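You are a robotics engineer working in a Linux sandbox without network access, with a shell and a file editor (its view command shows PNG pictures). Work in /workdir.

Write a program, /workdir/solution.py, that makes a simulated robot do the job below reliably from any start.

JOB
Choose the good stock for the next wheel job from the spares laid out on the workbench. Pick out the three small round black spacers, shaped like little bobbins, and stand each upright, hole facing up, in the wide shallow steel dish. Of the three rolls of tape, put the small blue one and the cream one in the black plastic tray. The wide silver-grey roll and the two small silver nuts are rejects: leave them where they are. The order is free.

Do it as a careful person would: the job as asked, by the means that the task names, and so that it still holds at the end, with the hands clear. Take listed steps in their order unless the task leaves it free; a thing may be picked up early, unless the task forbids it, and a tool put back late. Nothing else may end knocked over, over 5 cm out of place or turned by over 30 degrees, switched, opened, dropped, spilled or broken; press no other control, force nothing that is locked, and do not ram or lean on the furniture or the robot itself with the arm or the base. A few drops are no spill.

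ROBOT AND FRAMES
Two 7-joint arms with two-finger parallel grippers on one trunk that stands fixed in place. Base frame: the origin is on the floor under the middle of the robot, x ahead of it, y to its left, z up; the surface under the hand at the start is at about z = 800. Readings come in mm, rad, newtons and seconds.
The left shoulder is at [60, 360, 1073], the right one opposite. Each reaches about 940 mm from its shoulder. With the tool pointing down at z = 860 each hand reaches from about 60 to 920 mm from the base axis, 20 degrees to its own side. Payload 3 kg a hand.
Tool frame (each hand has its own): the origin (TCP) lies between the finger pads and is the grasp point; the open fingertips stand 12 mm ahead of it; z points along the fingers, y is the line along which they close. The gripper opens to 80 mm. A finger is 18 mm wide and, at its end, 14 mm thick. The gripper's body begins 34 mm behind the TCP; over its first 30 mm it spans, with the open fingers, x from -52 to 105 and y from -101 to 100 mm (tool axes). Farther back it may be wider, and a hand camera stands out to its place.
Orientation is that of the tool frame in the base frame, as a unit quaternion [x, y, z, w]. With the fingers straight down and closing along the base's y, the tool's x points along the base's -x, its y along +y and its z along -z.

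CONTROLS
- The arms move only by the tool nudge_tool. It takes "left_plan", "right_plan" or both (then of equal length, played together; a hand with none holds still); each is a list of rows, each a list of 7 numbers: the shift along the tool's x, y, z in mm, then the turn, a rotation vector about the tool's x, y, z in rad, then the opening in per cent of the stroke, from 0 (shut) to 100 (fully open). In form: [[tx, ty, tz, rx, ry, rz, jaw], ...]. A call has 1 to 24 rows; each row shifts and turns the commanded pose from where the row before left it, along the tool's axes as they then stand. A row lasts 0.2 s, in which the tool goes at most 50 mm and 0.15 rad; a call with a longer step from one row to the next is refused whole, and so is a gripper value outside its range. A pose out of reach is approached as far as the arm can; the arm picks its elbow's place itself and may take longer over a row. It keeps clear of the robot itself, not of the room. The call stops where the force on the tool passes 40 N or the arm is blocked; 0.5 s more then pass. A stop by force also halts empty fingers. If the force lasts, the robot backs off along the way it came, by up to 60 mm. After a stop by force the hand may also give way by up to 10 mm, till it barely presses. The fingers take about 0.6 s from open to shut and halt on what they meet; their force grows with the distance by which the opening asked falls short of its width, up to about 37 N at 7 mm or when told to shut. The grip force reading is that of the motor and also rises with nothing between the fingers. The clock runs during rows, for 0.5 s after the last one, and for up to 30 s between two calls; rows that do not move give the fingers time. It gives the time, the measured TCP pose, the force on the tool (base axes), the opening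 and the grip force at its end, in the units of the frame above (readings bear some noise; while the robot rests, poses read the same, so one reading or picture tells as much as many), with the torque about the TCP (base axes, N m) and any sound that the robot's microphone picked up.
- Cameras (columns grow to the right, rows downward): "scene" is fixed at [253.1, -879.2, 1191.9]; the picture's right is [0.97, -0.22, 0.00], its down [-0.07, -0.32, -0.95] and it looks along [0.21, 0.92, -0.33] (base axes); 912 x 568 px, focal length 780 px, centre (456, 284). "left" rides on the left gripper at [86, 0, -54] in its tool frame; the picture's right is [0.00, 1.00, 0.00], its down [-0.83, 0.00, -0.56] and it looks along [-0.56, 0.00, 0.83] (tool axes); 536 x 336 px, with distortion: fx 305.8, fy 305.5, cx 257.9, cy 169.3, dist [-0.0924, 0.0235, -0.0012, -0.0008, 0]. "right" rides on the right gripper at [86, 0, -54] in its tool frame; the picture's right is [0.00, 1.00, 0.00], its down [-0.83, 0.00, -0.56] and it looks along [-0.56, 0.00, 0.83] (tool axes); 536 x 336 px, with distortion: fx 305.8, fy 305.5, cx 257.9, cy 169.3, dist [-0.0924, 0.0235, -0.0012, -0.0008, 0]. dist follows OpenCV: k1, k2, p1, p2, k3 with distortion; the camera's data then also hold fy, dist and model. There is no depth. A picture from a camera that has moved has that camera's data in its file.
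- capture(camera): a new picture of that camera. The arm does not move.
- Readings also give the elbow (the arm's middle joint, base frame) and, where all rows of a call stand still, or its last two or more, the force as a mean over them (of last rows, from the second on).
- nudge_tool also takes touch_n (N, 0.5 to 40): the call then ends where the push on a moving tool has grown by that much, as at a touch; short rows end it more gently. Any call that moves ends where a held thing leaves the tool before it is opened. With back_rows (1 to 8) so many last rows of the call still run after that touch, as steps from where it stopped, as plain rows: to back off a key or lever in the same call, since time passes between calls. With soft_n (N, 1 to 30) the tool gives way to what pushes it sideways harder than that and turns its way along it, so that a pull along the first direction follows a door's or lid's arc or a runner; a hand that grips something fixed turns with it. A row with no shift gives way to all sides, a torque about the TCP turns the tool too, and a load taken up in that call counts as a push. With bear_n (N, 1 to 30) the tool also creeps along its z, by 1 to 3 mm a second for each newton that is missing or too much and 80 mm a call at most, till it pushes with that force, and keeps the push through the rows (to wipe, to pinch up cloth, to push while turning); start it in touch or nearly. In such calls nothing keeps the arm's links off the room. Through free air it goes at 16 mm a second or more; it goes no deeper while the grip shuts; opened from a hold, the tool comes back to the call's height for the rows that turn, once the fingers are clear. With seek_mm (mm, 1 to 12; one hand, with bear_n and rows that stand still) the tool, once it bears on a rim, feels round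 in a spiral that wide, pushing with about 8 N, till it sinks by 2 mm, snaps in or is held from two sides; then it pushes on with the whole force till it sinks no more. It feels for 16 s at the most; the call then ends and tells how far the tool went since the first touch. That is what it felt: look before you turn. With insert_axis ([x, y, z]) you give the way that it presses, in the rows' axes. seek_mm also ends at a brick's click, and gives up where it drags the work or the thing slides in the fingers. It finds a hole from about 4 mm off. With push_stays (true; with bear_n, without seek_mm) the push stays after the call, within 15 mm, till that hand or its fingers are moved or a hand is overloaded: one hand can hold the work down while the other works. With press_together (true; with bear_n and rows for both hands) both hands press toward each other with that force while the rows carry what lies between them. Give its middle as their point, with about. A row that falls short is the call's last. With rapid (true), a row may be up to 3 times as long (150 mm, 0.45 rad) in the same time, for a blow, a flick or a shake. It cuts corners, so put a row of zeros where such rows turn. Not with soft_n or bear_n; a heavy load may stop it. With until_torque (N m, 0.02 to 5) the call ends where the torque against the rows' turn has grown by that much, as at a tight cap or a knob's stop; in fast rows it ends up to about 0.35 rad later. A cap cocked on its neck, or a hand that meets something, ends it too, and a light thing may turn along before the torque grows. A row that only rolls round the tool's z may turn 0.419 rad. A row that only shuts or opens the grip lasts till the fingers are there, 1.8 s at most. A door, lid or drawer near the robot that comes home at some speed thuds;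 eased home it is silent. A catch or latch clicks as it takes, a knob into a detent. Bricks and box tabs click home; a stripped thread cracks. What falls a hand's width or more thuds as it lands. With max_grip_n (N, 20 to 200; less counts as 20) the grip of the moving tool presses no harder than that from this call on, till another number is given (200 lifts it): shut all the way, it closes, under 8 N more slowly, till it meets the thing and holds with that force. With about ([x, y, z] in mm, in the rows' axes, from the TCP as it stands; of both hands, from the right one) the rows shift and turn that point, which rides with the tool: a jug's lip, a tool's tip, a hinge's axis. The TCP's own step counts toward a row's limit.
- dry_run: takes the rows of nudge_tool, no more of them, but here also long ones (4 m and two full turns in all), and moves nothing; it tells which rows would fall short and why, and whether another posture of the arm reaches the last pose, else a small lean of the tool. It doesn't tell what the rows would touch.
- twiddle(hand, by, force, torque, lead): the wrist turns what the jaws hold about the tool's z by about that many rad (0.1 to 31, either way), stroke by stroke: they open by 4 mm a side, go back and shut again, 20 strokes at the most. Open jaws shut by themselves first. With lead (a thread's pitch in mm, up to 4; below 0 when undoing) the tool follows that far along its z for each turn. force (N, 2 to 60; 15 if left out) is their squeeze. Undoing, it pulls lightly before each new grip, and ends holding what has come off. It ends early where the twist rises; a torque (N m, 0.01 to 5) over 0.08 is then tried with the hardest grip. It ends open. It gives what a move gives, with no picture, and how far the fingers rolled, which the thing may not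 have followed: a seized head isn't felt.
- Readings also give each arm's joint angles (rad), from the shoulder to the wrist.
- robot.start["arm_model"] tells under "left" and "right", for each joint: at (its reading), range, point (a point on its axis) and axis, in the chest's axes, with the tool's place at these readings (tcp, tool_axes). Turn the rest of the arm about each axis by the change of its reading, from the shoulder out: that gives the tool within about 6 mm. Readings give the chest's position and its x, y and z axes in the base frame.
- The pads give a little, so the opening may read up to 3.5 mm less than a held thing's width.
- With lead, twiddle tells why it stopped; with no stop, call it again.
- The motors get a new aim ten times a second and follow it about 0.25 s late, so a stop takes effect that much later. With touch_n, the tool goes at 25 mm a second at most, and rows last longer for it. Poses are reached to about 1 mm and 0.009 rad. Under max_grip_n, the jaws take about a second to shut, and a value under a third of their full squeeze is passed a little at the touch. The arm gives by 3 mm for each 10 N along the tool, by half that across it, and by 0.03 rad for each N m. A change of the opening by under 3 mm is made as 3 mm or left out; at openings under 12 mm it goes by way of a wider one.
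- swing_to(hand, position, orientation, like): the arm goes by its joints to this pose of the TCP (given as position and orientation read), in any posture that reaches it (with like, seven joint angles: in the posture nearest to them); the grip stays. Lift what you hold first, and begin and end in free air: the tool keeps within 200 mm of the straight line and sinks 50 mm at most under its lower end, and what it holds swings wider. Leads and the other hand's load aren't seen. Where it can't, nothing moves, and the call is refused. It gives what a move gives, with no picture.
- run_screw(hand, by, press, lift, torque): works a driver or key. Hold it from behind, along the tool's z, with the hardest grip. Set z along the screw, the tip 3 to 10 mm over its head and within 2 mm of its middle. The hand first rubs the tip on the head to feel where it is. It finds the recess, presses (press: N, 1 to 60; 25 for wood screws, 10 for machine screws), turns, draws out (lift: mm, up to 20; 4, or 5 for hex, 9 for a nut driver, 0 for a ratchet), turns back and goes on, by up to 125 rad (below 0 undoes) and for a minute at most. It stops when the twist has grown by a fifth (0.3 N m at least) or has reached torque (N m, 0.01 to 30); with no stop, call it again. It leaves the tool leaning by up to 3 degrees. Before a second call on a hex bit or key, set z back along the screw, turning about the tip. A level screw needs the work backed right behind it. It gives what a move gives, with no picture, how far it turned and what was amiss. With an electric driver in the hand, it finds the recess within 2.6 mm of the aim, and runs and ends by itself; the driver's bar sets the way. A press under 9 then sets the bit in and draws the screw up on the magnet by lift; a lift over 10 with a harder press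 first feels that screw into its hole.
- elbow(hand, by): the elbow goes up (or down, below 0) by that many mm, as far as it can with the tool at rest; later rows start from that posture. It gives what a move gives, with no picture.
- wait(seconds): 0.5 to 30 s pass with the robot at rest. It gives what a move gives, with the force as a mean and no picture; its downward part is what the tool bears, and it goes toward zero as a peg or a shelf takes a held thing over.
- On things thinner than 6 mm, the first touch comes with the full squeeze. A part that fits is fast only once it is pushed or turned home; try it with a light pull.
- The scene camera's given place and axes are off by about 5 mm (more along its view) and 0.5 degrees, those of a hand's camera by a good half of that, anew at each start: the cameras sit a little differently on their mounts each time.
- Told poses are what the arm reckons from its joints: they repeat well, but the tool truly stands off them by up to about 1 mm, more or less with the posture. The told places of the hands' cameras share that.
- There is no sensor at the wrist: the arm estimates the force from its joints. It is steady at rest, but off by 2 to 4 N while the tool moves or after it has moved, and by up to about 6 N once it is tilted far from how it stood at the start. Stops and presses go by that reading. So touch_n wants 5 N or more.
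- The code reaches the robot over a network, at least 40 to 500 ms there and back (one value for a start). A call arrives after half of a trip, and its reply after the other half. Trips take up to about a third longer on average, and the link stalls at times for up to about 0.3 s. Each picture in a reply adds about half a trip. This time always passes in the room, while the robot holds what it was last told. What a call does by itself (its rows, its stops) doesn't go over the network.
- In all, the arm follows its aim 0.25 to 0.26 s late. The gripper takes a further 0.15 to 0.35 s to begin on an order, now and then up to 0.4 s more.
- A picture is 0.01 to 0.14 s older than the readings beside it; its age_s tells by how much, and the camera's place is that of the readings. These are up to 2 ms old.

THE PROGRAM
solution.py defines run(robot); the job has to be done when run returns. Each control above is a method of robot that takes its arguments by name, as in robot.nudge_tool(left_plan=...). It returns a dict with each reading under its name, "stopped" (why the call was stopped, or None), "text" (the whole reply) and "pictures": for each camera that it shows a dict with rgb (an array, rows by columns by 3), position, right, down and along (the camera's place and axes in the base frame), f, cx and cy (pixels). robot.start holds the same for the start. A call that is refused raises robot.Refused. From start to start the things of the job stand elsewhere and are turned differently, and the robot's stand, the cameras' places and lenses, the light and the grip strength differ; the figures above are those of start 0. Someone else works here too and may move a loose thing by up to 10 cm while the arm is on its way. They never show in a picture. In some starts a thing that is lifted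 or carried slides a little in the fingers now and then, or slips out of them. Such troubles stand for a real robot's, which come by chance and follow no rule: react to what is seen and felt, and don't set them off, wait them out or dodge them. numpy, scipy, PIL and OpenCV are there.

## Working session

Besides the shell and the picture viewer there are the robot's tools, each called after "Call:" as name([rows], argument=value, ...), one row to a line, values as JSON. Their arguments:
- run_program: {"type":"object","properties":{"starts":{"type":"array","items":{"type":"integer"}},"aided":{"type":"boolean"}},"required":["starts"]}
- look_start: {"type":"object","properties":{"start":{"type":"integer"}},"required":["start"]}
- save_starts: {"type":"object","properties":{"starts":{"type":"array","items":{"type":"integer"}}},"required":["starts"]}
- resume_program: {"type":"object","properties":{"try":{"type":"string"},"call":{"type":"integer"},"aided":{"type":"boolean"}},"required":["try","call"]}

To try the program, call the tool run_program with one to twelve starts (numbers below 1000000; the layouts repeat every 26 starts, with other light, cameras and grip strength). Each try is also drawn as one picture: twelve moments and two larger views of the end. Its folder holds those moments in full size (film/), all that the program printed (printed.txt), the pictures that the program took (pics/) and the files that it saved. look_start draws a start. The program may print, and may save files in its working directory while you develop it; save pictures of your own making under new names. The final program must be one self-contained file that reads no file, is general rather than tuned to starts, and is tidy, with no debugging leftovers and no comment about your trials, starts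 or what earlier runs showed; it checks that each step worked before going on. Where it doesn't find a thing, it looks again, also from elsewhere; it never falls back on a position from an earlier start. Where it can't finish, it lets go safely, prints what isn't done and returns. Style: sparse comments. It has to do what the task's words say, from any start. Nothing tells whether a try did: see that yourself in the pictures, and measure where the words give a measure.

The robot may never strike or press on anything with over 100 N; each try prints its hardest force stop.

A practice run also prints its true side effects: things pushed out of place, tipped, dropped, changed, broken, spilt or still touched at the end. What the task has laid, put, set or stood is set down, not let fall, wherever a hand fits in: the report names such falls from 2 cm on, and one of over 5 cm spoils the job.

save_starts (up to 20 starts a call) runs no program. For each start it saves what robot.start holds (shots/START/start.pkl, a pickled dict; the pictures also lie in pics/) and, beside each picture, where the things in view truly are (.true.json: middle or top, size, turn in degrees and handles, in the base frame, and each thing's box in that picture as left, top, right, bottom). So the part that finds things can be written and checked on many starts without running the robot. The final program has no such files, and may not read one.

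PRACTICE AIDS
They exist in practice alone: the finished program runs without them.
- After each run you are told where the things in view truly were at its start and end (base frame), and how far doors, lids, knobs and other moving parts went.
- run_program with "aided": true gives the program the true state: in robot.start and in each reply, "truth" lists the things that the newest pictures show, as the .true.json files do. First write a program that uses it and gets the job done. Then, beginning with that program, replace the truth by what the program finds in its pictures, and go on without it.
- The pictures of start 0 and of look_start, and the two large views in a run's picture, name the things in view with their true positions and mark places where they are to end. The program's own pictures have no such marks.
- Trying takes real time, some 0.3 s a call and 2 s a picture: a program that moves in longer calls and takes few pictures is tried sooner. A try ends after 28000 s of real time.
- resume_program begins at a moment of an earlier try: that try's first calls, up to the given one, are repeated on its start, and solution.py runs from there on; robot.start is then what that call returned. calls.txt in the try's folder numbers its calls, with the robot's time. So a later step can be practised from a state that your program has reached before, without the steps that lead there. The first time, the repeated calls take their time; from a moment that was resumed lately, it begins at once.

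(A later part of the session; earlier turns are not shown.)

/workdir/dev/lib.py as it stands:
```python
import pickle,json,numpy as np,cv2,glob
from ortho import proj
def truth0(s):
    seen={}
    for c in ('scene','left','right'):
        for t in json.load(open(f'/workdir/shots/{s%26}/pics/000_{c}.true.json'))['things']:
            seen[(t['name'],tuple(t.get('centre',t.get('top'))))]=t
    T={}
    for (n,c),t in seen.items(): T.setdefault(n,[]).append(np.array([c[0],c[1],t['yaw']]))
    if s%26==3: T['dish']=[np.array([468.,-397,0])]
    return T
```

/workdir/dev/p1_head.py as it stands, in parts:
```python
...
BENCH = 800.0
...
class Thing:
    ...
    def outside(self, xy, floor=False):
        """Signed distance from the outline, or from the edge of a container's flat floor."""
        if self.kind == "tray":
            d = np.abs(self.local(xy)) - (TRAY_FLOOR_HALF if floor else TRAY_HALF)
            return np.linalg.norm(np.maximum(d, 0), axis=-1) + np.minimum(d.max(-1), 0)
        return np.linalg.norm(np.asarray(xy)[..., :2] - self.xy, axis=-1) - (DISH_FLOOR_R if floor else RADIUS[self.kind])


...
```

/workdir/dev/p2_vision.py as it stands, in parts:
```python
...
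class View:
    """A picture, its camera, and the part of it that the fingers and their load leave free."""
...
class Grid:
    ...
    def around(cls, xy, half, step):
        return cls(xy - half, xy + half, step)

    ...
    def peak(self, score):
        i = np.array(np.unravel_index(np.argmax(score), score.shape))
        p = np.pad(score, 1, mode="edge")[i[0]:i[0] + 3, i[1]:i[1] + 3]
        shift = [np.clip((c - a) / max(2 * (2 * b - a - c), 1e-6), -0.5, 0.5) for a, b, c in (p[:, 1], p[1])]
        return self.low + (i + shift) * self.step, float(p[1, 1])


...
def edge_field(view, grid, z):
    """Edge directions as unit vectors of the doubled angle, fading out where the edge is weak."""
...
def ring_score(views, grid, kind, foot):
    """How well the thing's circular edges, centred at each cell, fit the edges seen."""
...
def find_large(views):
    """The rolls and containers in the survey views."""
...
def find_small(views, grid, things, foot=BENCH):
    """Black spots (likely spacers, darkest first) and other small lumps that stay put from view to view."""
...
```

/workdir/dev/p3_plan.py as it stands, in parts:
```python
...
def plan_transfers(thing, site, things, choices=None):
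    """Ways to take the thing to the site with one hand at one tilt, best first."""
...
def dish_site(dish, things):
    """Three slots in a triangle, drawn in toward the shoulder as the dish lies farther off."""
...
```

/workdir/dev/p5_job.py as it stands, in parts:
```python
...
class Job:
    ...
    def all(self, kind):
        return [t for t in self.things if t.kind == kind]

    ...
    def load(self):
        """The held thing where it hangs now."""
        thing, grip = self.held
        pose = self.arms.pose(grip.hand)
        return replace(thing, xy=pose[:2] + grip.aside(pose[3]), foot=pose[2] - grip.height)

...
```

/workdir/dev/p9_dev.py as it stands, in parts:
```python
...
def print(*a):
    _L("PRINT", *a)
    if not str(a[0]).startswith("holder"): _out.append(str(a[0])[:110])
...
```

```bash
cd /workdir && ls runs/006_start0 runs/006_start0/film; cut -c1-260 runs/006_start0/log.txt | head -190
```

```text
runs/006_start0:
calls.txt
film
film.png
log.txt
pics
printed.txt
solution.py
views.pkl

runs/006_start0/film:
00_0s.png
01_34s.png
02_56s.png
03_94s.png
04_121s.png
05_160s.png
06_191s.png
07_242s.png
08_316s.png
09_395s.png
10_465s.png
11_557s.png
  #1 t2.2 l n8 [430.1, 400.3, 1160.1] w0.0 F[-1.1, 1.1, 1.6] r n8 [429.6, -100.0, 1160.0] w0.0 F[1.0, -2.6, 0.3]  
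   TRUE hub spacer (339.0, 227.0, 805.0) 0
   TRUE hub spacer (542.0, -36.0, 805.0) 0
   TRUE hub spacer (398.0, -112.0, 805.0) 0
   TRUE insulating tape (557.0, 55.0, 809.0) 0
   TRUE masking tape (428.0, 289.0, 812.0) 0
   TRUE duct tape (415.0, 128.0, 824.0) 0
   TRUE spare eight mm nut (598.0, 319.0, 803.0) 0
   TRUE spare eight mm nut (509.0, -83.0, 803.0) 0
   TRUE parts dish (517.0, -343.0, 821.0) 0
  #4 t5.9 l n12 [429.0, 99.4, 1158.4] w0.0 F[-0.2, 1.5, 0.2] r n12 [429.9, -399.9, 1160.0] w0.0 F[-0.4, -1.0, 2.0]  
  #7 t9.0 l n9 [640.5, 100.5, 1160.7] w0.0 F[-0.8, 0.9, 0.5] r n9 [640.6, -400.3, 1160.6] w0.0 F[-0.8, -2.1, 1.7]  
   TRUE wooden chock (727.0, -509.0, 838.0) 0
   TRUE parts tray (809.0, 244.0, 820.0) 0
  #10 t12.7 l n12 [639.0, 399.8, 1161.4] w0.0 F[0.1, 0.5, 1.3] r n12 [639.6, -99.6, 1159.6] w0.0 F[1.1, -2.1, 0.9]  
SURVEY [cream(428.3,290.3,800|0.75), grey(415.1,131.4,800|0.68), dish(515.3,-341.9,800|0.61), blue(555.7,57.8,800|0.86), tray(806.4,245.5,800,y167|0.87), spacer(398.8,-108.3,800|1.10), spacer(540.8,-33.3,800|1.10), spacer(339.2,230.8,800|1.10)] 46
  #13 t28.6 l n14 [310.0, 500.5, 1179.3] w0.0 F[0.7, 1.2, 1.1]  
  #14 dry every row is in reach
PLAN spacer(398.8,-108.3,800|1.10) Grip(hand='right', kind='spacer', tilt=np.float64(0.13962634015954636), side=0, rise=0) c1.1 [ 3.9882e+02 -1.0830e+02  8.1494e+02  5.0000e+00  1.4000e-01] [ 5.2732e+02 -3.1794e+02  8.2894e+02  4.4500e+00  1.4000e-01] dish(515
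  #15 t34.1 r n23 [390.8, -79.7, 889.4] w32.0 F[-1.5, -1.9, 2.2]  
LOOK spacer(399.1,-113.5,800|1.10) True
  #17 t36.0 r n4 [398.9, -114.2, 874.5] w32.0 F[-0.8, -1.9, 3.7]  
  #18 t38.7 r n6 [399.4, -112.9, 822.6] w32.0 F[0.8, -1.8, 2.9] 8 
  #19 t40.0 r n3 [398.8, -113.7, 815.6] w32.0 F[1.1, -3.0, 2.3] 8 
  #20 t41.3 r n1 [398.8, -113.8, 815.7] w0.0 F[0.3, -3.3, 2.4]  
  #21 t42.8 r n1 [398.8, -113.7, 815.7] w32.0 F[0.4, -3.3, 2.3]  
PRINT Looking again: the fingers missed the spacer
  #22 t44.4 r n5 [398.8, -113.0, 889.3] w32.0 F[0.2, -2.2, 1.9]  
  #23 t48.1 r n15 [353.4, -307.0, 1034.4] w32.0 F[1.3, -1.2, -0.3]  
  #24 t52.0 r n16 [310.1, -499.0, 1181.2] w32.0 F[1.8, -1.1, 0.8]  
  #25 t55.9 l n16 [430.2, 399.9, 1160.3] w0.0 F[-0.3, 0.5, -0.3] r n16 [431.6, -100.3, 1158.7] w0.0 F[-1.5, -2.8, 0.1]  
   TRUE hub spacer (387.0, -179.0, 805.0) 0
  #28 t59.6 l n12 [428.9, 99.7, 1160.0] w0.0 F[-0.1, 1.5, 1.6] r n12 [429.9, -400.5, 1160.4] w0.0 F[-0.7, -0.3, 2.6]  
  #31 t62.7 l n9 [640.8, 101.5, 1159.5] w0.0 F[0.4, 1.5, -1.0] r n9 [640.2, -399.4, 1159.5] w0.0 F[-2.5, -0.5, 0.5]  
  #34 t66.3 l n12 [639.6, 399.4, 1161.6] w0.0 F[-0.4, 2.2, 0.3] r n12 [640.6, -99.9, 1160.9] w0.0 F[0.4, -2.7, 2.4]  
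SURVEY [cream(428.5,290.4,800|0.74), grey(415.2,131.3,800|0.67), dish(514.9,-342.0,800|0.62), blue(555.7,57.7,800|0.86), tray(806.4,245.5,800,y167|0.86), spacer(387.0,-176.1,800|1.10), spacer(541.2,-32.9,800|1.10), spacer(339.2,230.7,800|1.10)] 51
  #37 t82.8 l n14 [310.0, 500.4, 1181.0] w0.0 F[0.1, 1.7, 0.9]  
  #38 dry every row is in reach
PLAN spacer(387.0,-176.1,800|1.10) Grip(hand='right', kind='spacer', tilt=np.float64(0.13962634015954636), side=0, rise=0) c1.5 [ 3.8698e+02 -1.7606e+02  8.1494e+02  4.8800e+00  1.4000e-01] [ 5.2688e+02 -3.1800e+02  8.2894e+02  4.4500e+00  1.4000e-01] dish(514
  #39 t88.2 r n22 [382.2, -144.8, 889.7] w32.0 F[2.1, 0.1, 2.7]  
LOOK spacer(387.3,-180.9,800|1.10) True
  #41 t90.1 r n4 [387.6, -180.9, 874.7] w32.0 F[-1.7, -0.3, 1.5]  
  #42 t92.8 r n6 [386.8, -180.7, 823.2] w32.0 F[-1.4, -0.6, 3.6] 8 
  #43 t94.1 r n3 [387.7, -181.2, 815.2] w32.0 F[-0.7, -2.1, 3.9] 8 
  #44 t95.4 r n1 [387.6, -181.2, 815.1] w15.0 F[-1.0, -2.0, 3.5]  
  #45 t97.0 r n5 [387.4, -181.0, 871.2] w15.0 F[-1.3, -0.7, -1.0]  
  #46 t100.1 r n12 [528.3, -317.4, 870.1] w15.0 F[0.5, -2.2, 1.7]  
   TRUE hub spacer (529.0, -315.0, 860.0) 0
PRINT holder None dish(514.9,-342.0,800|0.62)
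PRINT Looking again: the dish is no longer where it was
  #48 t102.5 r n3 [528.2, -317.7, 871.2] w15.0 F[0.8, -1.9, 1.3]  
  #49 t104.7 r n8 [449.6, -225.3, 871.0] w15.0 F[0.4, -2.6, 2.0]  
  #50 t106.0 r n3 [449.5, -225.2, 871.0] w15.0 F[0.3, -2.5, 2.1]  
  #51 t108.7 r n5 [450.6, -224.3, 822.2] w15.0 F[-0.2, -2.4, 2.6] 6 
  #52 t110.9 r n12 [450.5, -225.4, 815.0] w15.0 F[-0.9, -1.6, 4.2] 5 stopped in row 8 (right hand): the force on the tool changed by as much as was asked; the commanded pose now lies on the row's line, as far along as the tool got
  #53 t112.1 r n6 [450.8, -225.5, 815.0] w15.0 F[-1.1, -2.4, 3.6] 5 stopped in row 2 (right hand): the force on the tool changed by as much as was asked; the commanded pose now lies on the row's line, as far along as the tool got
  #54 t113.3 r n1 [450.8, -225.4, 815.0] w23.0 F[-1.1, -2.3, 3.7]  
  #55 t115.2 r n5 [450.1, -224.8, 889.9] w23.0 F[-0.4, -1.6, 0.8]  
  #56 t120.6 r n24 [310.4, -500.0, 1180.3] w23.0 F[0.5, -1.4, 0.7]  
  #57 t124.5 l n16 [429.9, 400.4, 1160.1] w0.0 F[-1.0, 1.5, 0.9] r n16 [431.4, -100.3, 1161.1] w0.0 F[-1.7, -2.6, -0.2]  
   TRUE hub spacer (451.0, -223.0, 805.0) 0
  #60 t128.2 l n12 [429.3, 99.4, 1159.5] w0.0 F[-0.4, 2.1, 1.1] r n12 [431.1, -400.3, 1159.0] w0.0 F[-0.5, -2.2, 2.0]  
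  #63 t131.2 l n9 [639.9, 98.5, 1160.0] w0.0 F[0.3, 1.9, 2.6] r n9 [640.3, -399.8, 1160.1] w0.0 F[-1.0, -0.5, 2.5]  
  #66 t134.9 l n12 [640.0, 401.0, 1159.4] w0.0 F[-0.6, 2.7, -0.4] r n12 [640.1, -99.5, 1159.8] w0.0 F[-0.9, -2.0, 1.6]  
SURVEY [cream(428.5,290.4,800|0.74), grey(415.1,131.3,800|0.67), dish(515.5,-341.9,800|0.62), blue(555.8,57.8,800|0.86), tray(806.6,245.6,800,y167|0.86), spacer(450.5,-221.2,800|1.10), spacer(539.8,-33.2,800|1.10), spacer(339.2,230.9,800|1.10)] 50
  #69 t152.2 l n14 [309.5, 498.9, 1180.8] w0.0 F[0.3, 1.9, 1.6]  
  #70 dry every row is in reach
PLAN spacer(450.5,-221.2,800|1.10) Grip(hand='right', kind='spacer', tilt=np.float64(0.13962634015954636), side=0, rise=0) c1.5 [ 4.5048e+02 -2.2116e+02  8.1494e+02  3.4800e+00  1.4000e-01] [ 5.2748e+02 -3.1789e+02  8.2894e+02  3.7600e+00  1.4000e-01] dish(515
  #71 t155.7 r n13 [479.0, -210.6, 890.4] w32.0 F[-0.8, -1.2, 4.2]  
LOOK spacer(449.2,-224.3,800|1.10) True
  #73 t157.5 r n4 [449.6, -224.4, 875.0] w32.0 F[2.4, -1.9, 2.6]  
  #74 t160.3 r n6 [449.2, -224.0, 823.3] w32.0 F[-0.1, -2.1, 2.9] 8 
  #75 t161.6 r n3 [449.4, -224.5, 814.4] w32.0 F[-1.0, -2.9, 2.5] 8 
  #76 t162.9 r n1 [449.5, -224.4, 814.5] w14.2 F[-1.0, -3.2, 2.6]  
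  #77 t164.6 r n5 [449.3, -224.7, 871.2] w14.2 F[0.3, 0.4, 1.2]  
  #78 t166.9 r n8 [527.8, -317.5, 870.4] w14.2 F[-0.3, -2.6, 1.7]  
   TRUE hub spacer (530.0, -317.0, 861.0) 0
PRINT holder None dish(515.5,-341.9,800|0.62)
PRINT Looking again: the dish is no longer where it was
  #80 t169.1 r n3 [527.8, -317.4, 870.5] w14.2 F[-0.3, -2.7, 1.9]  
  #81 t171.6 r n9 [524.8, -175.3, 872.7] w14.2 F[-0.1, -2.8, 1.9]  
  #82 t172.9 r n3 [524.7, -175.3, 872.6] w14.2 F[0.1, -2.1, 2.9]  
  #83 t175.6 r n6 [525.2, -175.1, 821.4] w14.2 F[1.4, -2.3, 0.7] 6 
  #84 t178.0 r n12 [524.5, -174.9, 814.4] w14.2 F[1.2, -2.1, 2.9] 5 stopped in row 8 (right hand): the force on the tool changed by as much as was asked; the commanded pose now lies on the row's line, as far along as the tool got
  #85 t179.4 r n6 [524.5, -174.8, 814.4] w14.2 F[0.7, -2.0, 3.1] 5 stopped in row 4 (right hand): the force on the tool changed by as much as was asked; the commanded pose now lies on the row's line, as far along as the tool got
  #86 t181.0 r n1 [524.6, -174.8, 814.4] w23.2 F[0.9, -2.0, 3.2]  
  #87 t182.7 r n5 [524.2, -175.5, 889.4] w23.2 F[0.5, 0.2, 0.9]  
  #88 t186.9 r n18 [310.2, -500.4, 1179.1] w23.2 F[0.6, -0.2, 2.5]  
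  #89 t190.8 l n16 [429.7, 399.7, 1160.2] w0.0 F[1.2, 1.9, 1.2] r n16 [430.7, -100.6, 1159.2] w0.0 F[-0.2, -2.0, 0.3]  
   TRUE hub spacer (526.0, -174.0, 805.0) 0
  #92 t194.5 l n12 [430.3, 99.9, 1159.6] w0.0 F[-1.4, 2.4, 0.9] r n12 [430.8, -400.2, 1158.8] w0.0 F[0.7, -1.3, 1.6]  
  #95 t197.5 l n9 [639.6, 100.5, 1159.9] w0.0 F[0.0, 1.9, 0.1] r n9 [640.0, -399.5, 1159.4] w0.0 F[-0.4, -1.0, -0.4]  
  #98 t201.2 l n12 [640.1, 400.9, 1159.9] w0.0 F[-0.5, 1.5, 0.4] r n12 [640.4, -100.4, 1159.0] w0.0 F[1.0, -3.2, -0.2]  
SURVEY [cream(428.4,290.4,800|0.74), grey(415.0,131.4,800|0.67), dish(515.2,-342.3,800|0.63), blue(555.6,58.0,800|0.86), tray(806.3,245.5,800,y167|0.87), spacer(525.3,-171.4,800|1.10), spacer(540.8,-33.5,800|1.10), spacer(339.9,231.0,800|1.10)] 47
  #101 t216.7 l n14 [311.1, 500.9, 1182.1] w0.0 F[0.7, 1.8, 0.0]  
  #102 dry every row is in reach
PLAN spacer(525.3,-171.4,800|1.10) Grip(hand='right', kind='spacer', tilt=np.float64(0.6108652381980153), side=0, rise=0) c8.6 [ 5.2527e+02 -1.7141e+02  8.1679e+02  4.0500e+00  6.1000e-01] [ 4.9122e+02 -3.4227e+02  8.3079e+02  3.7100e+00  6.1000e-01] dish(515.
  #103 t220.4 r n14 [517.2, -184.0, 889.9] w32.0 F[-0.5, -0.8, 3.2]  
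LOOK spacer(526.7,-173.0,800|1.10) True
  #105 t222.1 r n3 [525.9, -173.0, 874.9] w32.0 F[-0.3, -2.1, 1.3]  
  #106 t224.8 r n6 [526.3, -173.7, 825.0] w32.0 F[-0.1, 1.5, 6.0] 8 
  #107 t226.1 r n3 [527.5, -172.7, 817.0] w32.0 F[-0.4, -0.2, 3.8] 8 
  #108 t227.3 r n1 [526.8, -172.7, 816.9] w14.8 F[0.4, 0.3, 3.4]  
  #109 t229.0 r n5 [527.0, -172.7, 872.9] w14.8 F[-1.6, -0.6, 1.0]  
  #110 t231.9 r n11 [491.3, -342.2, 872.6] w14.8 F[0.0, 0.1, 2.7]  
   TRUE hub spacer (490.0, -343.0, 861.0) 0
PRINT holder dish(518.2,-346.6,800|0.57) dish(515.2,-342.3,800|0.63)
  #112 t233.6 r n3 [494.1, -346.6, 872.5] w14.8 F[-1.4, 0.0, 2.9]  
  #113 t235.6 r n4 [494.3, -346.2, 838.6] w14.8 F[-1.1, -0.4, 4.2] 6 
  #114 t238.1 r n13 [494.2, -347.0, 831.0] w14.8 F[0.4, -2.1, 4.0] 5 stopped in row 9 (right hand): the force on the tool changed by as much as was asked; the commanded pose now lies on the row's line, as far along as the tool got
  #115 t239.5 r n7 [494.3, -346.9, 831.0] w14.8 F[0.6, -1.9, 3.8] 5 stopped in row 4 (right hand): the force on the tool changed by as much as was asked; the commanded pose now lies on the row's line, as far along as the tool got
  #116 t240.8 r n1 [494.3, -347.0, 830.9] w22.8 F[0.6, -1.8, 3.5]  
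  #117 t242.2 r n4 [493.9, -346.6, 889.9] w22.8 F[-1.8, -2.5, -0.7]  
  #118 t243.7 r n4 [494.5, -361.5, 930.7] w22.8 F[-3.0, 0.5, 0.8]  
   TRUE hub spacer (493.0, -349.0, 819.0) 0
DISH dish(517.7,-343.6,800|0.63) []
  #120 dry every row is in reach
PLAN spacer(540.8,-33.5,800|1.10) Grip(hand='right', kind='spacer', tilt=np.float64(0.6108652381980153), side=0, rise=0) c8.5 [ 5.4078e+02 -3.3470e+01  8.1679e+02  3.9100e+00  6.1000e-01] [ 4.9372e+02 -3.4363e+02  8.3079e+02  3.3500e+00  6.1000e-01] dish(517.7
  #121 t252.6 r n13 [529.4, -44.2, 888.7] w31.8 F[-2.4, -1.2, 3.4]  
LOOK spacer(542.2,-35.6,800|1.10) True
  #123 t254.2 r n3 [542.0, -35.7, 874.2] w31.8 F[-2.7, -1.7, 2.3]  
  #124 t256.9 r n5 [542.4, -35.8, 825.4] w31.8 F[-2.6, -1.2, 2.2] 8 
  #125 t258.2 r n3 [542.1, -35.1, 817.2] w31.8 F[-1.9, -2.2, 3.1] 8 
  #126 t259.5 r n1 [542.0, -35.2, 817.1] w14.0 F[-1.8, -2.3, 3.4]  
  #127 t261.2 r n5 [542.0, -35.8, 872.9] w14.0 F[-1.1, -0.1, 0.3]  
  #128 t265.2 r n17 [494.0, -343.6, 872.2] w14.0 F[-1.4, -0.7, 0.3]  
   TRUE hub spacer (494.0, -344.0, 860.0) 0
PRINT holder dish(517.6,-346.6,800|0.62) dish(517.7,-343.6,800|0.63)
  #130 t266.9 r n3 [494.1, -346.2, 872.7] w14.0 F[-0.8, -0.4, 1.9]  
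  #131 t269.2 r n4 [493.6, -346.3, 840.8] w14.0 F[-0.3, -1.8, 3.3] 6 stopped in row 4 (right hand): the force on the tool changed by as much as was asked; the commanded pose now lies on the row's line, as far along as the tool got
  #132 t270.3 r n1 [493.5, -346.3, 840.7] w14.0 F[0.2, -1.1, 2.3] 6 stopped in row 1 (right hand): the force on the tool changed by as much as was asked; the commanded pose now lies on the row's line, as far along as the tool got
PRINT Looking again: the spacer did not meet the surface where it should
  #133 t272.4 r n4 [493.2, -346.9, 872.9] w14.0 F[-0.1, -2.1, 0.9]  
  #134 t275.3 r n11 [426.1, -174.8, 873.0] w13.8 F[-0.3, -3.9, 1.6]  
  #135 t276.6 r n3 [424.7, -174.7, 873.2] w13.8 F[0.8, -3.4, 1.4]  
  #136 t279.3 r n5 [424.4, -175.3, 823.8] w13.8 F[-2.7, -0.4, 5.0] 6 
  #137 t281.2 r n12 [424.7, -175.4, 819.3] w13.8 F[-2.1, -0.8, 4.8] 5 stopped in row 6 (right hand): the force on the tool changed by as much as was asked; the commanded pose now lies on the row's line, as far along as the tool got
  #138 t282.4 r n8 [424.7, -175.3, 819.2] w13.8 F[-1.8, -0.4, 4.0] 5 stopped in row 3 (right hand): the force on the tool changed by as much as was asked; the commanded pose now lies on the row's line, as far along as the tool got
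  #139 t283.9 r n1 [424.7, -175.3, 819.2] w22.8 F[-1.6, -0.2, 4.1]  
  #140 t285.6 r n5 [424.9, -175.2, 889.9] w22.8 F[-1.3, -1.2, 1.2]  
  #141 t289.7 r n17 [309.4, -500.3, 1179.4] w22.8 F[-0.7, -0.2, 3.1]  
  #142 t293.6 l n16 [430.0, 399.9, 1159.9] w0.0 F[-0.1, 1.0, 1.1] r n16 [432.2, -100.7, 1159.4] w0.0 F[-2.1, -2.3, 0.5]  
   TRUE hub spacer (423.0, -176.0, 805.0) 0
  #145 t297.2 l n12 [430.1, 99.9, 1160.2] w0.0 F[-0.8, 1.3, -0.3] r n12 [430.4, -400.3, 1159.6] w0.0 F[0.7, 0.4, 1.0]  
  #148 t300.3 l n9 [639.8, 99.9, 1159.1] w0.0 F[0.5, 1.6, 0.3] r n9 [640.8, -400.3, 1159.5] w0.0 F[0.2, -0.7, 1.3]  
  #151 t304.0 l n12 [639.5, 400.0, 1160.6] w0.0 F[0.8, 0.6, 0.1] r n12 [640.1, -99.9, 1159.1] w0.0 F[-0.7, -1.7, 1.2]  
  #154 t315.6 l n14 [310.0, 498.4, 1179.8] w0.0 F[-0.5, 2.0, 0.2]  
  #155 t319.0 r n14 [520.2, -341.9, 929.8] w0.0 F[-0.1, 0.3, 0.7]  
DISH dish(515.4,-343.1,800|0.63) []
SURVEY [cream(428.5,290.3,800|0.75), grey(415.1,131.3,800|0.67), dish(515.4,-343.1,800|0.63), blue(555.7,57.9,800|0.86), tray(806.3,245.6,800,y167|0.87), spacer(422.6,-173.7,800|1.10), spacer(339.1,230.9,800|1.10), spacer(509.2,-79.2,800|0.64)] 48
  #157 dry every row is in reach
PLAN spacer(422.6,-173.7,800|1.10) Grip(hand='right', kind='spacer', tilt=np.float64(0.6108652381980153), side=0, rise=0) c11.6 [ 4.2263e+02 -1.7370e+02  8.1679e+02  4.1400e+00  6.1000e-01] [ 4.9143e+02 -3.4314e+02  8.3079e+02  3.7000e+00  6.1000e-01] dish(515
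  #158 t329.1 r n14 [414.2, -187.2, 890.7] w32.0 F[-1.2, -0.2, 1.2]  
LOOK spacer(423.5,-175.2,800|1.10) True
  #160 t330.8 r n3 [423.1, -175.3, 874.6] w32.0 F[-1.9, -2.7, 2.7]  
  #161 t333.4 r n5 [423.6, -174.5, 825.0] w32.0 F[-1.3, -1.0, 2.4] 8 
  #162 t334.7 r n3 [423.5, -175.0, 817.0] w32.0 F[-1.7, -0.3, 2.3] 8 
  #163 t336.0 r n1 [423.5, -175.1, 817.1] w14.0 F[-1.4, -0.3, 2.4]  
  #164 t337.7 r n5 [423.8, -175.5, 872.6] w14.0 F[-2.8, 0.6, 0.0]  
  #165 t340.6 r n11 [491.4, -343.4, 872.5] w14.0 F[-3.1, 1.5, 2.6]  
   TRUE hub spacer (491.0, -344.0, 860.0) 0
PRINT holder dish(518.7,-346.8,800|0.59) dish(515.4,-343.1,800|0.63)
  #167 t342.2 r n3 [494.3, -346.4, 872.7] w14.0 F[-3.2, 1.4, 2.0]  
  #168 t344.5 r n4 [494.7, -346.5, 841.4] w14.0 F[-1.9, -0.9, 2.2] 6 stopped in row 4 (right hand): the force on the tool changed by as much as was asked; the commanded pose now lies on the row's line, as far along as the tool got
  #169 t345.7 r n1 [495.1, -346.2, 841.4] w14.0 F[-3.0, -1.5, 0.9] 6 stopped in row 1 (right hand): the force on the tool changed by as much as was asked; the commanded pose now lies on the row's line, as far along as the tool got
PRINT Looking again: the spacer did not meet the surface where it should
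  #170 t347.8 r n4 [495.2, -346.2, 872.7] w14.0 F[-1.6, -0.5, 0.9]  
  #171 t350.4 r n10 [500.3, -175.0, 872.3] w14.0 F[-0.4, -3.9, 2.0]  
  #172 t351.7 r n3 [500.3, -175.1, 872.3] w14.0 F[-0.5, -3.9, 2.0]  
  #173 t354.4 r n5 [499.5, -175.0, 824.0] w14.0 F[-0.9, -0.6, 4.5] 6 
  #174 t356.8 r n12 [500.2, -175.6, 817.4] w14.0 F[-3.3, -0.6, 4.1] 5 stopped in row 8 (right hand): the force on the tool changed by as much as was asked; the commanded pose now lies on the row's line, as far along as the tool got
  #175 t358.1 r n7 [500.0, -175.5, 817.4] w14.0 F[-3.0, -0.7, 3.5] 5 stopped in row 3 (right hand): the force on the tool changed by as much as was asked; the commanded pose now lies on the row's line, as far along as the tool got
  #176 t359.7 r n1 [499.9, -175.6, 817.5] w23.0 F[-3.0, -0.6, 2.7]  
  #177 t361.4 r n5 [500.0, -175.0, 889.8] w23.0 F[-2.3, -2.0, 0.3]  
  #178 t365.6 r n18 [310.1, -500.7, 1179.7] w23.0 F[2.4, -0.6, 0.1]  
  #179 t369.5 l n16 [430.2, 400.3, 1160.1] w0.0 F[-2.0, 2.6, 0.1] r n16 [431.8, -100.5, 1161.4] w0.0 F[0.3, -2.9, 2.5]  
   TRUE hub spacer (500.0, -176.0, 805.0) 0
   TRUE hub spacer (494.0, -349.0, 819.0) 0
  #182 t373.2 l n12 [429.7, 99.4, 1161.2] w0.0 F[-1.3, 2.6, 0.5] r n12 [430.3, -400.2, 1159.7] w0.0 F[-1.7, -0.2, 3.6]  
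  #185 t376.2 l n9 [640.7, 100.5, 1160.5] w0.0 F[-0.8, 1.7, -0.7] r n9 [640.4, -400.2, 1160.1] w0.0 F[-1.4, -0.3, 2.5]  
  #188 t379.9 l n12 [639.7, 400.0, 1159.3] w0.0 F[-1.5, 1.7, 0.6] r n12 [640.6, -99.7, 1159.8] w0.0 F[1.6, -1.8, 1.2]  
  #191 t391.4 l n14 [309.7, 499.7, 1178.2] w0.0 F[0.2, 2.1, 0.7]  
  #192 t394.9 r n14 [518.9, -342.0, 930.0] w0.0 F[0.3, -1.7, 2.1]  
DISH dish(515.5,-343.4,800|0.62) [spacer(491.7,-348.5,814|0.80)]
SURVEY [cream(428.4,290.5,800|0.75), grey(415.1,131.3,800|0.67), dish(515.5,-343.4,800|0.62), blue(555.7,57.7,800|0.86), tray(806.4,245.4,800,y167|0.87), spacer(491.7,-348.5,814|0.80), spacer(498.8,-174.5,800|1.10), spacer(339.4,230.5,800|1.10)] 48
  #194 dry every row is in reach
PLAN spacer(498.8,-174.5,800|1.10) Grip(hand='right', kind='spacer', tilt=np.float64(0.13962634015954636), side=0, rise=0) c1.2 [ 4.9879e+02 -1.7447e+02  8.1494e+02  4.7600e+00  1.4000e-01] [ 5.2747e+02 -3.1941e+02  8.2894e+02  4.4500e+00  1.4000e-01] dish(515
  #195 t403.2 r n20 [496.9, -143.0, 890.6] w32.0 F[1.8, -1.6, 2.5]  
LOOK spacer(499.8,-178.0,800|1.10) True
  #197 t405.1 r n4 [500.2, -178.1, 874.9] w32.0 F[-0.8, -0.9, 2.7]  
```

```bash
cd /workdir && cut -c1-230 runs/006_start0/log.txt | sed -n '191,330p' | grep -v " l n.* r n"; python3 - <<'E'
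import pickle
for r in ("006_start0","006_start1"):
    V=pickle.load(open(f'runs/{r}/views.pkl','rb'))
    print([(i,v['n'],v['tag']) for i,v in enumerate(V) if v['tag']!='survey'])
E
cat dev/ev.py | head -40
```

```text
  #198 t407.9 r n6 [499.4, -177.9, 822.6] w32.0 F[0.2, -0.8, 2.7] 8 
  #199 t409.2 r n3 [499.6, -177.7, 814.9] w32.0 F[-0.2, -0.4, 3.2] 8 
  #200 t410.5 r n1 [499.6, -177.9, 814.9] w14.9 F[-0.1, -0.5, 3.2]  
  #201 t412.2 r n5 [499.4, -178.0, 871.0] w14.9 F[-0.7, -3.2, 1.0]  
  #202 t414.6 r n9 [528.1, -319.6, 870.7] w14.9 F[-0.2, 0.3, 1.4]  
   TRUE hub spacer (529.0, -318.0, 861.0) 0
PRINT holder None dish(515.5,-343.4,800|0.62)
PRINT Looking again: the dish is no longer where it was
  #204 t416.9 r n3 [528.0, -319.5, 871.7] w14.9 F[0.1, -0.2, 0.5]  
  #205 t419.2 r n8 [449.7, -224.9, 870.0] w14.9 F[1.3, -2.4, 2.0]  
  #206 t420.5 r n3 [450.3, -224.5, 869.8] w14.9 F[1.1, -2.7, 2.9]  
  #207 t423.1 r n5 [449.8, -224.9, 821.8] w14.9 F[3.1, -2.0, 2.8] 6 
  #208 t425.6 r n12 [450.1, -225.6, 814.7] w14.9 F[0.2, -1.3, 3.7] 5 stopped in row 9 (right hand): the force on the tool changed by as much as was asked; the commanded pose now lies on the row's line, as far along as the tool got
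  #209 t426.8 r n6 [450.9, -225.2, 814.6] w14.8 F[0.7, -1.6, 3.2] 5 stopped in row 3 (right hand): the force on the tool changed by as much as was asked; the commanded pose now lies on the row's line, as far along as the tool got
  #210 t428.4 r n1 [450.9, -225.2, 814.5] w22.8 F[0.7, -1.7, 3.5]  
  #211 t430.1 r n5 [450.2, -225.2, 890.2] w22.8 F[-1.7, -3.7, 1.9]  
  #212 t435.6 r n24 [309.6, -500.5, 1180.1] w22.8 F[1.5, -2.1, 2.2]  
  #225 t461.3 l n14 [309.7, 500.7, 1178.0] w0.0 F[-0.4, 0.3, 0.1]  
  #226 t464.8 r n14 [518.6, -342.0, 930.5] w0.0 F[0.4, 0.1, 2.4]  
DISH dish(515.7,-343.5,800|0.62) [spacer(492.1,-348.7,814|0.82)]
SURVEY [cream(428.5,290.4,800|0.74), grey(415.1,131.4,800|0.67), dish(515.7,-343.5,800|0.62), blue(555.7,57.8,800|0.86), tray(806.5,245.5,800,y167|0.87), spacer(492.1,-348.7,814|0.82), spacer(339.3,230.6,800|1.10), spacer(449.9,-2
  #228 dry every row is in reach
PLAN spacer(339.3,230.6,800|1.10) Grip(hand='right', kind='spacer', tilt=np.float64(0.5235987755982988), side=0, rise=0) c10.5 [3.3928e+02 2.3062e+02 8.1669e+02 4.2700e+00 5.2000e-01] [ 5.2771e+02 -3.1948e+02  8.3069e+02  4.2800e+
  #229 t474.9 r n22 [335.4, 224.7, 888.6] w32.0 F[-0.8, -2.7, 2.0]  
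LOOK spacer(339.0,227.2,800|1.10) True
  #231 t476.6 r n3 [339.3, 227.5, 875.3] w32.0 F[-2.0, -1.3, 2.1]  
  #232 t479.3 r n6 [339.2, 227.4, 824.6] w32.0 F[0.1, 1.4, 3.7] 8 
  #233 t480.6 r n3 [339.5, 226.9, 817.2] w32.0 F[-1.2, 0.0, 2.8] 8 
  #234 t482.1 r n1 [339.5, 226.9, 817.3] w14.7 F[-1.0, -0.1, 2.8]  
  #235 t483.8 r n5 [339.5, 226.9, 872.8] w14.7 F[-1.3, -0.3, 0.6]  
  #236 t487.5 r n15 [433.7, -46.0, 871.2] w14.5 F[-1.5, 0.7, 2.6]  
  #237 t490.3 r n16 [513.6, -278.6, 872.0] w0.0 F[-0.4, -1.0, 2.1]  stopped in row 12 (right hand): the held thing left the tool; the commanded pose is now the measured one
PRINT Looking again: stopped in row 12 (right hand): the held thing left the tool; the commanded pose is now the measured one
  #238 t491.6 r n3 [513.6, -278.9, 889.8] w0.0 F[-1.0, -0.1, 0.5]  
  #239 t496.7 r n22 [309.1, -499.1, 1179.7] w0.0 F[0.2, -1.5, 0.2]  
   TRUE hub spacer (457.0, -174.0, 807.0) 90
   TRUE hub spacer (449.0, -223.0, 805.0) 0
  #252 t522.8 l n14 [309.3, 498.0, 1177.6] w0.0 F[-0.5, 2.1, 0.6]  
  #253 t526.3 r n14 [519.8, -343.4, 930.0] w0.0 F[0.9, 0.0, 2.6]  
DISH dish(515.3,-343.1,800|0.60) [spacer(491.8,-348.4,814|0.85)]
SURVEY [cream(428.5,290.3,800|0.74), grey(415.2,131.2,800|0.67), dish(515.3,-343.1,800|0.60), blue(555.6,57.6,800|0.86), tray(806.4,245.7,800,y167|0.87), spacer(491.8,-348.4,814|0.85), spacer(455.9,-171.1,800|1.10), spacer(447.6,-
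  #255 dry every row is in reach
PLAN spacer(455.9,-171.1,800|1.10) Grip(hand='right', kind='spacer', tilt=np.float64(0.0), side=0, rise=0) c0.4 [ 455.94 -171.07  813.8     4.28    0.  ] [ 527.33 -319.12  827.8     3.93    0.  ] dish(515.3,-343.1,800|0.60)
  #256 t535.2 r n15 [473.1, -132.2, 890.7] w32.0 F[-1.0, -3.1, 3.3]  
LOOK spacer(455.7,-177.3,800,LYING,y170|1.10) False
  #258 dry every row is in reach
PLAN spacer(455.7,-177.3,800,LYING,y170|1.10) Grip(hand='right', kind='spacer', tilt=np.float64(0.0), side=0, rise=0) c0.4 [ 455.7  -177.29  813.8     4.27    0.  ] [ 527.33 -319.12  827.8     3.93    0.  ] dish(515.3,-343.1,800|0
  #259 t541.9 r n3 [473.7, -138.0, 890.7] w32.0 F[0.5, -0.9, 1.8]  
LOOK spacer(455.8,-176.9,800,LYING,y170|1.10) True
  #261 t543.8 r n4 [455.7, -177.1, 874.6] w32.0 F[0.6, -1.7, 2.7]  
  #262 t546.5 r n6 [456.0, -177.0, 821.6] w32.0 F[0.9, -1.8, 1.7] 8 
  #263 t547.8 r n3 [456.0, -177.0, 814.2] w32.0 F[0.2, -2.0, 2.2] 8 
  #264 t549.1 r n1 [455.9, -176.9, 814.4] w9.7 F[-0.2, -2.7, 2.6]  
  #265 t550.4 r n1 [455.9, -176.9, 814.3] w31.7 F[0.3, -2.5, 1.6]  
PRINT Looking again: the fingers missed the spacer
  #266 t552.1 r n5 [455.3, -177.6, 889.1] w31.7 F[-1.3, -3.4, -0.6]  
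  #267 t557.0 r n21 [311.3, -498.6, 1181.6] w31.7 F[1.0, -0.3, 0.9]  
PRINT Not done: 2 of the spacers not standing in the dish; blue tape not in the tray; cream tape not in the tray
[(8, 16, 'close_look'), (17, 40, 'close_look'), (18, 47, 'check_holder'), (27, 72, 'close_look'), (28, 79, 'check_holder'), (37, 104, 'close_look'), (38, 111, 'check_holder'), (39, 119, 'transfer'), (40, 122, 'close_look'), (41, 129, 'check_holder'), (50, 156, 'inspect_dish'), (51, 159, 'close_look'), (52, 166, 'check_holder'), (61, 193, 'inspect_dish'), (62, 196, 'close_look'), (63, 203, 'check_holder'), (72, 227, 'inspect_dish'), (73, 230, 'close_look'), (82, 254, 'inspect_dish'), (83, 257, 'close_look'), (84, 260, 'close_look')]
[(8, 16, 'close_look'), (9, 24, 'check_holder')]
import sys,time,pickle,numpy as np
sys.path.insert(0,'/workdir/dev')
from lib import truth0
exec(open('/workdir/dev/p1_head.py').read()+open('/workdir/dev/p2_vision.py').read())
def mk(v):
    p,q,w=v['hands'][v['cam']]; R=Rotation.from_quat(q).as_matrix()
    return View(v,[np.array(p)+h@R.T for h in finger_hulls(w)])
N=dict(dish='dish',cream='masking tape',grey='duct tape',blue='insulating tape',tray='tray')
if __name__=='__main__':
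  for s in range(12):
    t0=time.time()
    V=[mk(v) for v in pickle.load(open(f'/workdir/data/004_start{s}.pkl','rb'))[:8]]; T=truth0(s)
    g=Grid((150,-800),(1150,750),2.5); out=[]; th=[]
    for k in ('dish','cream','grey','blue'):
        sc=ring_score(V,g,k,BENCH); xy,v=g.peak(sc); sc[np.linalg.norm(g.xy-xy,axis=-1)<25]=0
        t=Thing(k,xy); th.append(t)
        out.append(f"{k} e{np.linalg.norm(xy-T[N[k]][0][:2]):.0f} {v:.2f}/{sc.max():.2f}"+(f" t{tint(V,t,*( (23,28) if k=='blue' else (44,52))):.2f}" if k!='dish' else ''))
    t=find_tray(V,Grid((150,-800),(1250,800),5)); tt=T['tray'][0]; th.append(t)
    out.append(f"tray e{np.linalg.norm(t.xy-tt[:2]):.0f} {(np.degrees(t.yaw)-tt[2]+90)%180-90:.0f}d {t.score:.2f}")
    sp=find_spots(V,Grid((150,-800),(1050,700),2),th)
    def lab(p):
        for n,c in (('hub spacer','S'),('spare eight mm nut','N')):
            d=min(np.linalg.norm(p.xy-q[:2]) for q in T[n])
            if d<10: return f'{c}{d:.0f}:{p.score:.2f}'
        return f'?({p.xy[0]:.0f},{p.xy[1]:.0f}):{p.score:.2f}'
    print(s,' | '.join(out),f'{time.time()-t0:.1f}s\n    ',' '.join(map(lab,sp[:8])))
```

```bash
cd /workdir && cat > dev/show.py <<'E'
import sys,pickle,numpy as np,cv2
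from PIL import Image
run=sys.argv[1]; idx=[int(a) for a in sys.argv[2:]]
V=pickle.load(open(f'/workdir/runs/{run}/views.pkl','rb'))
ims=[]
for i in idx:
    v=V[i]; im=np.ascontiguousarray(v['rgb']).copy()
    free=np.unpackbits(v['free'])[:im.shape[0]*im.shape[1]].reshape(im.shape[:2])
    cs,_=cv2.findContours((1-free).astype(np.uint8),cv2.RETR_LIST,cv2.CHAIN_APPROX_SIMPLE); cv2.drawContours(im,cs,-1,(255,0,0),1)
    cv2.putText(im,f"{i} #{v['n']} {v['tag']}",(4,14),0,0.5,(255,255,0),1); ims.append(im)
while len(ims)%3 and len(ims)>3: ims.append(ims[0]*0)
Image.fromarray(np.vstack([np.hstack(ims[i:i+3]) for i in range(0,len(ims),3)])).save('/tmp/show.png')
E
python3 dev/show.py 006_start0 18 38 39 50 61 83
```

```text
(no output)
```

View /tmp/show.png

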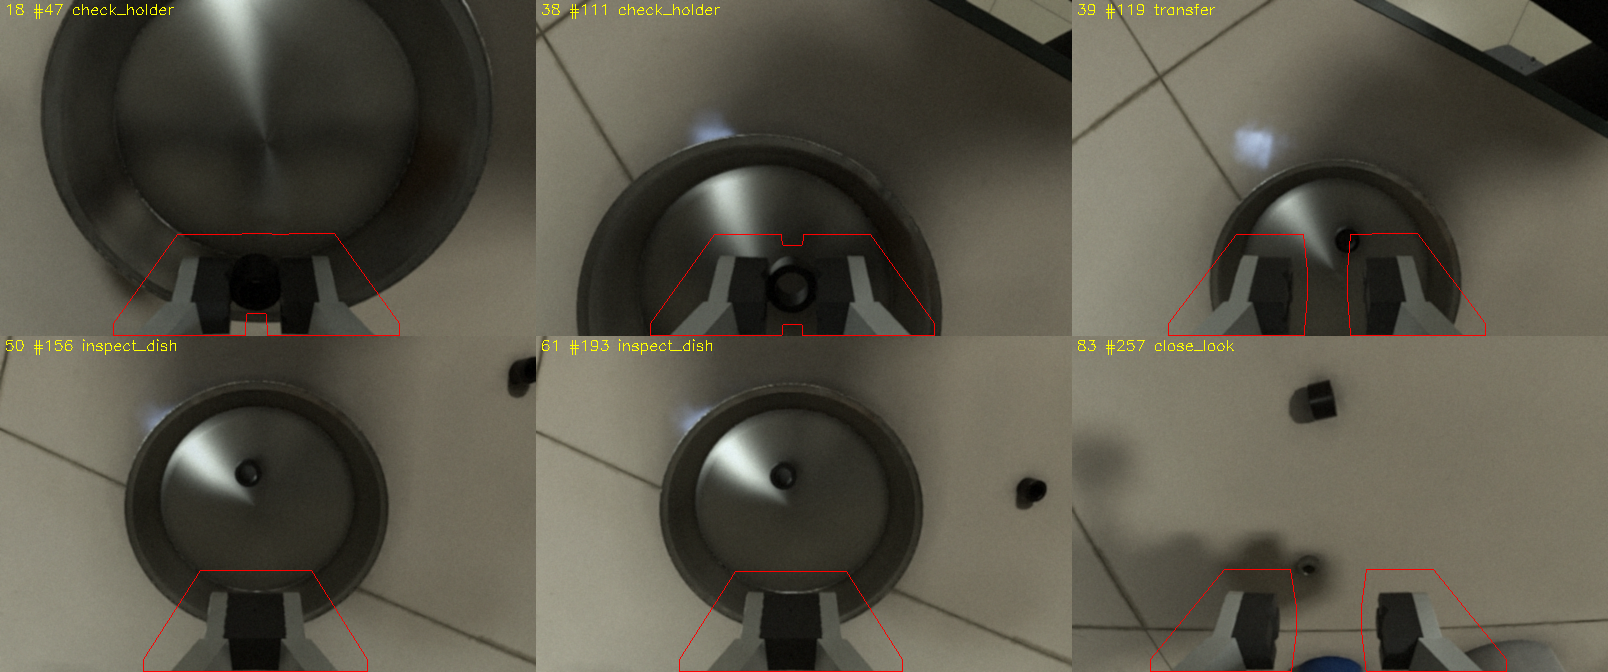

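```bash
cd /workdir && cat > dev/ld.py <<'E'
import sys,time,pickle,numpy as np
exec(''.join(open(f'/workdir/dev/{p}.py').read() for p in 'p1_head p2_vision p3_plan p4_arms p5_job'.split()))
np.set_printoptions(precision=2,suppress=True,linewidth=200)
def _T(t): return f"{t.kind}({t.xy[0]:.1f},{t.xy[1]:.1f},{t.foot:.0f}{',LYING' if t.lying else ''}{f',y{np.degrees(t.yaw):.0f}' if t.kind=='tray' or t.lying else ''}|{t.score:.2f})"
Thing.__repr__=_T
def load(run): return pickle.load(open(f'/workdir/runs/{run}/views.pkl','rb'))
def mk(v):
    w=View(v); w.free=np.unpackbits(v['free'])[:w.grey.size].reshape(w.grey.shape); return w
def true(v,name): return [t for t in (v['truth'] or []) if name in t['name']]
E
python3 - <<'E'
exec(open('/workdir/dev/ld.py').read())
V=load('006_start0')
for i in (18,28,38,63,39,50):
    w=mk(V[i]); out=[]
    for step in (1.5,2.5):
      for dz in (-6,-3,0,3,6):
        g=Grid.around(np.array([517,-343.]),150,step); xy,v=g.peak(ring_score([w],g,'dish',BENCH+dz)); out.append(f"{dz}:{np.linalg.norm(xy-[517,-343]):.0f}/{v:.2f}")
    print(i,out)
W=[mk(v) for v in V[29:37]]
th=find_large(W); sp,lumps=find_small(W,Grid((150,-850),(1050,750),2),th)
th+=sp[:3]; th+=[n for n in lumps if all(s.outside(n.xy)>4 for s in sp[:3])]
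print(th)
s=sp[0]; dish=[t for t in th if t.kind=='dish'][0]
site=dish_site(dish,[t for t in th if t is not s])
for p in plan_transfers(s,site,th)[:6]: print(p)
E
```

```text
18 ['-6:14/0.27', '-3:6/0.29', '0:3/0.32', '3:3/0.36', '6:2/0.43', '-6:7/0.22', '-3:6/0.25', '0:4/0.27', '3:2/0.32', '6:2/0.38']
28 ['-6:4/0.33', '-3:2/0.38', '0:1/0.37', '3:3/0.41', '6:2/0.49', '-6:4/0.31', '-3:3/0.34', '0:3/0.35', '3:2/0.36', '6:1/0.42']
38 ['-6:2/0.56', '-3:3/0.56', '0:4/0.58', '3:3/0.60', '6:2/0.60', '-6:3/0.52', '-3:2/0.52', '0:2/0.52', '3:3/0.53', '6:3/0.52']
63 ['-6:7/0.27', '-3:5/0.29', '0:2/0.30', '3:3/0.36', '6:2/0.43', '-6:13/0.22', '-3:6/0.24', '0:3/0.24', '3:1/0.31', '6:2/0.36']
39 ['-6:0/0.56', '-3:1/0.57', '0:1/0.57', '3:2/0.57', '6:2/0.58', '-6:1/0.52', '-3:3/0.51', '0:3/0.52', '3:3/0.51', '6:3/0.51']
50 ['-6:1/0.68', '-3:1/0.79', '0:2/0.84', '3:1/0.86', '6:1/0.87', '-6:1/0.71', '-3:1/0.80', '0:1/0.84', '3:1/0.85', '6:1/0.85']
[cream(428.4,290.4,800|0.74), grey(415.0,131.4,800|0.67), dish(515.2,-342.3,800|0.63), blue(555.6,58.0,800|0.86), tray(806.3,245.5,800,y167|0.87), spacer(525.3,-171.4,800|1.10), spacer(540.8,-33.5,800|1.10), spacer(339.9,231.0,800|1.10), nut(711.8,-473.4,800|0.73), nut(890.0,-755.7,800|0.66), nut(853.7,-727.9,800|0.65), nut(873.1,-752.0,800|0.63), nut(884.7,-704.2,800|0.63), nut(525.6,-159.4,800|0.58), nut(953.5,-798.1,800|0.56), nut(885.9,-720.7,800|0.55), nut(968.9,-801.9,800|0.55), nut(598.9,320.7,800|0.55), nut(542.6,-19.2,800|0.54), nut(845.9,-714.5,800|0.54), nut(927.7,-787.9,800|0.54), nut(554.7,-30.0,800|0.48), nut(335.1,242.7,800|0.47), nut(963.6,-784.6,800|0.46), nut(830.3,-663.8,800|0.45), nut(913.1,-781.5,800|0.44), nut(292.2,340.1,800|0.43), nut(509.8,-79.7,800|0.43), nut(910.6,-370.0,800|0.42), nut(730.1,-640.0,800|0.41), nut(350.7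,236.7,800|0.41), nut(889.3,-738.5,800|0.40), nut(925.0,-771.2,800|0.40), nut(840.4,-508.4,800|0.40), nut(1031.5,-810.2,800|0.39), nut(1019.1,-799.6,800|0.39), nut(844.8,-668.9,800|0.38), nut(822.9,-565.7,800|0.36), nut(818.5,-623.4,800|0.36), nut(277.0,346.1,800|0.36), nut(885.3,-387.8,800|0.35), nut(853.5,-413.2,800|0.35), nut(897.1,-378.9,800|0.34), nut(868.3,-443.3,800|0.34), nut(810.5,-456.3,800|0.34), nut(538.6,-167.1,800|0.33), nut(730.5,-567.9,800|0.33), nut(1008.2,392.5,800|0.33), nut(851.5,-777.1,800|0.33), nut(819.6,-650.8,800|0.32), nut(572.4,-274.8,800|0.32), nut(832.0,-433.6,800|0.31), nut(879.2,-766.4,800|0.31), nut(773.8,-493.9,800|0.31), nut(706.0,-537.3,800|0.30)]
Plan(cost=np.float64(8.643996130440685), grip=Grip(hand='right', kind='spacer', tilt=np.float64(0.6108652381980153), side=0, rise=0), pick=array([ 525.27, -171.41,  816.79,    4.05,    0.61]), place=array([ 491.22, -342.27,  830.79,    3.71,    0.61]))
Plan(cost=np.float64(9.465378560002137), grip=Grip(hand='right', kind='spacer', tilt=np.float64(0.5235987755982988), side=0, rise=0), pick=array([ 525.27, -171.41,  816.69,    4.05,    0.52]), place=array([ 491.22, -342.27,  830.69,    3.71,    0.52]))
Plan(cost=np.float64(10.088381044308909), grip=Grip(hand='right', kind='spacer', tilt=np.float64(0.4363323129985824), side=0, rise=0), pick=array([ 525.27, -171.41,  816.48,    4.05,    0.44]), place=array([ 527.22, -318.27,  830.48,    3.75,    0.44]))
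Plan(cost=np.float64(10.143996130440687), grip=Grip(hand='right', kind='spacer', tilt=np.float64(0.6108652381980153), side=0, rise=1.5), pick=array([ 525.27, -171.41,  818.29,    4.05,    0.61]), place=array([ 491.22, -342.27,  832.29,    3.71,    0.61]))
Plan(cost=np.float64(10.573366261498823), grip=Grip(hand='right', kind='spacer', tilt=np.float64(0.5235987755982988), side=0, rise=1.5), pick=array([ 525.27, -171.41,  818.19,    4.05,    0.52]), place=array([ 527.22, -318.27,  832.19,    3.75,    0.52]))
Plan(cost=np.float64(10.755514965357753), grip=Grip(hand='left', kind='spacer', tilt=np.float64(0.6108652381980153), side=0, rise=1.5), pick=array([ 525.27, -171.41,  818.29,    0.89,    0.61]), place=array([ 527.22, -366.27,  832.29,   -0.82,    0.61]))
```

```bash
cd /workdir && python3 - <<'E'
exec(open('/workdir/dev/ld.py').read())
import matplotlib; matplotlib.use('Agg'); import matplotlib.pyplot as plt
V=load('006_start0'); V1=load('006_start1')
sets=[[V[i] for i in (18,28,63)],[V[i] for i in (38,41,52)],[V[i] for i in (39,50,61)],[V1[9]],V[0:8]]
fig,ax=plt.subplots(1,5,figsize=(20,6))
hs=np.arange(0,52,1.);rs=np.arange(54,82,.5)
for a,S in zip(ax,sets):
    M=0
    for v in S:
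        w=mk(v); c=np.array(true(v,'dish')[0]['centre'][:2],float) if true(v,'dish') else np.array([517,-343.])
        rows=[]
        for h in hs:
            g=Grid.around(c,90,1); C,Sn,free=edge_field(w,g,BENCH+h); o=g.xy-c; r=np.linalg.norm(o,axis=-1); an=2*np.arctan2(o[...,1],o[...,0]); e=C*np.cos(an)+Sn*np.sin(an)
            rows.append([(e*k).sum()/max((free*k).sum(),.3*k.sum()) for k in (np.exp(-.5*((r-R)/.8)**2) for R in rs)])
        M=M+np.array(rows)/len(S)
    a.imshow(M,origin='lower',extent=(54,82,0,52),aspect='auto')
plt.tight_layout();plt.savefig('/tmp/show.png',dpi=70)
E
```

```text
Traceback (most recent call last):
  File "<stdin>", line 2, in <module>
ModuleNotFoundError: No module named 'matplotlib'
```

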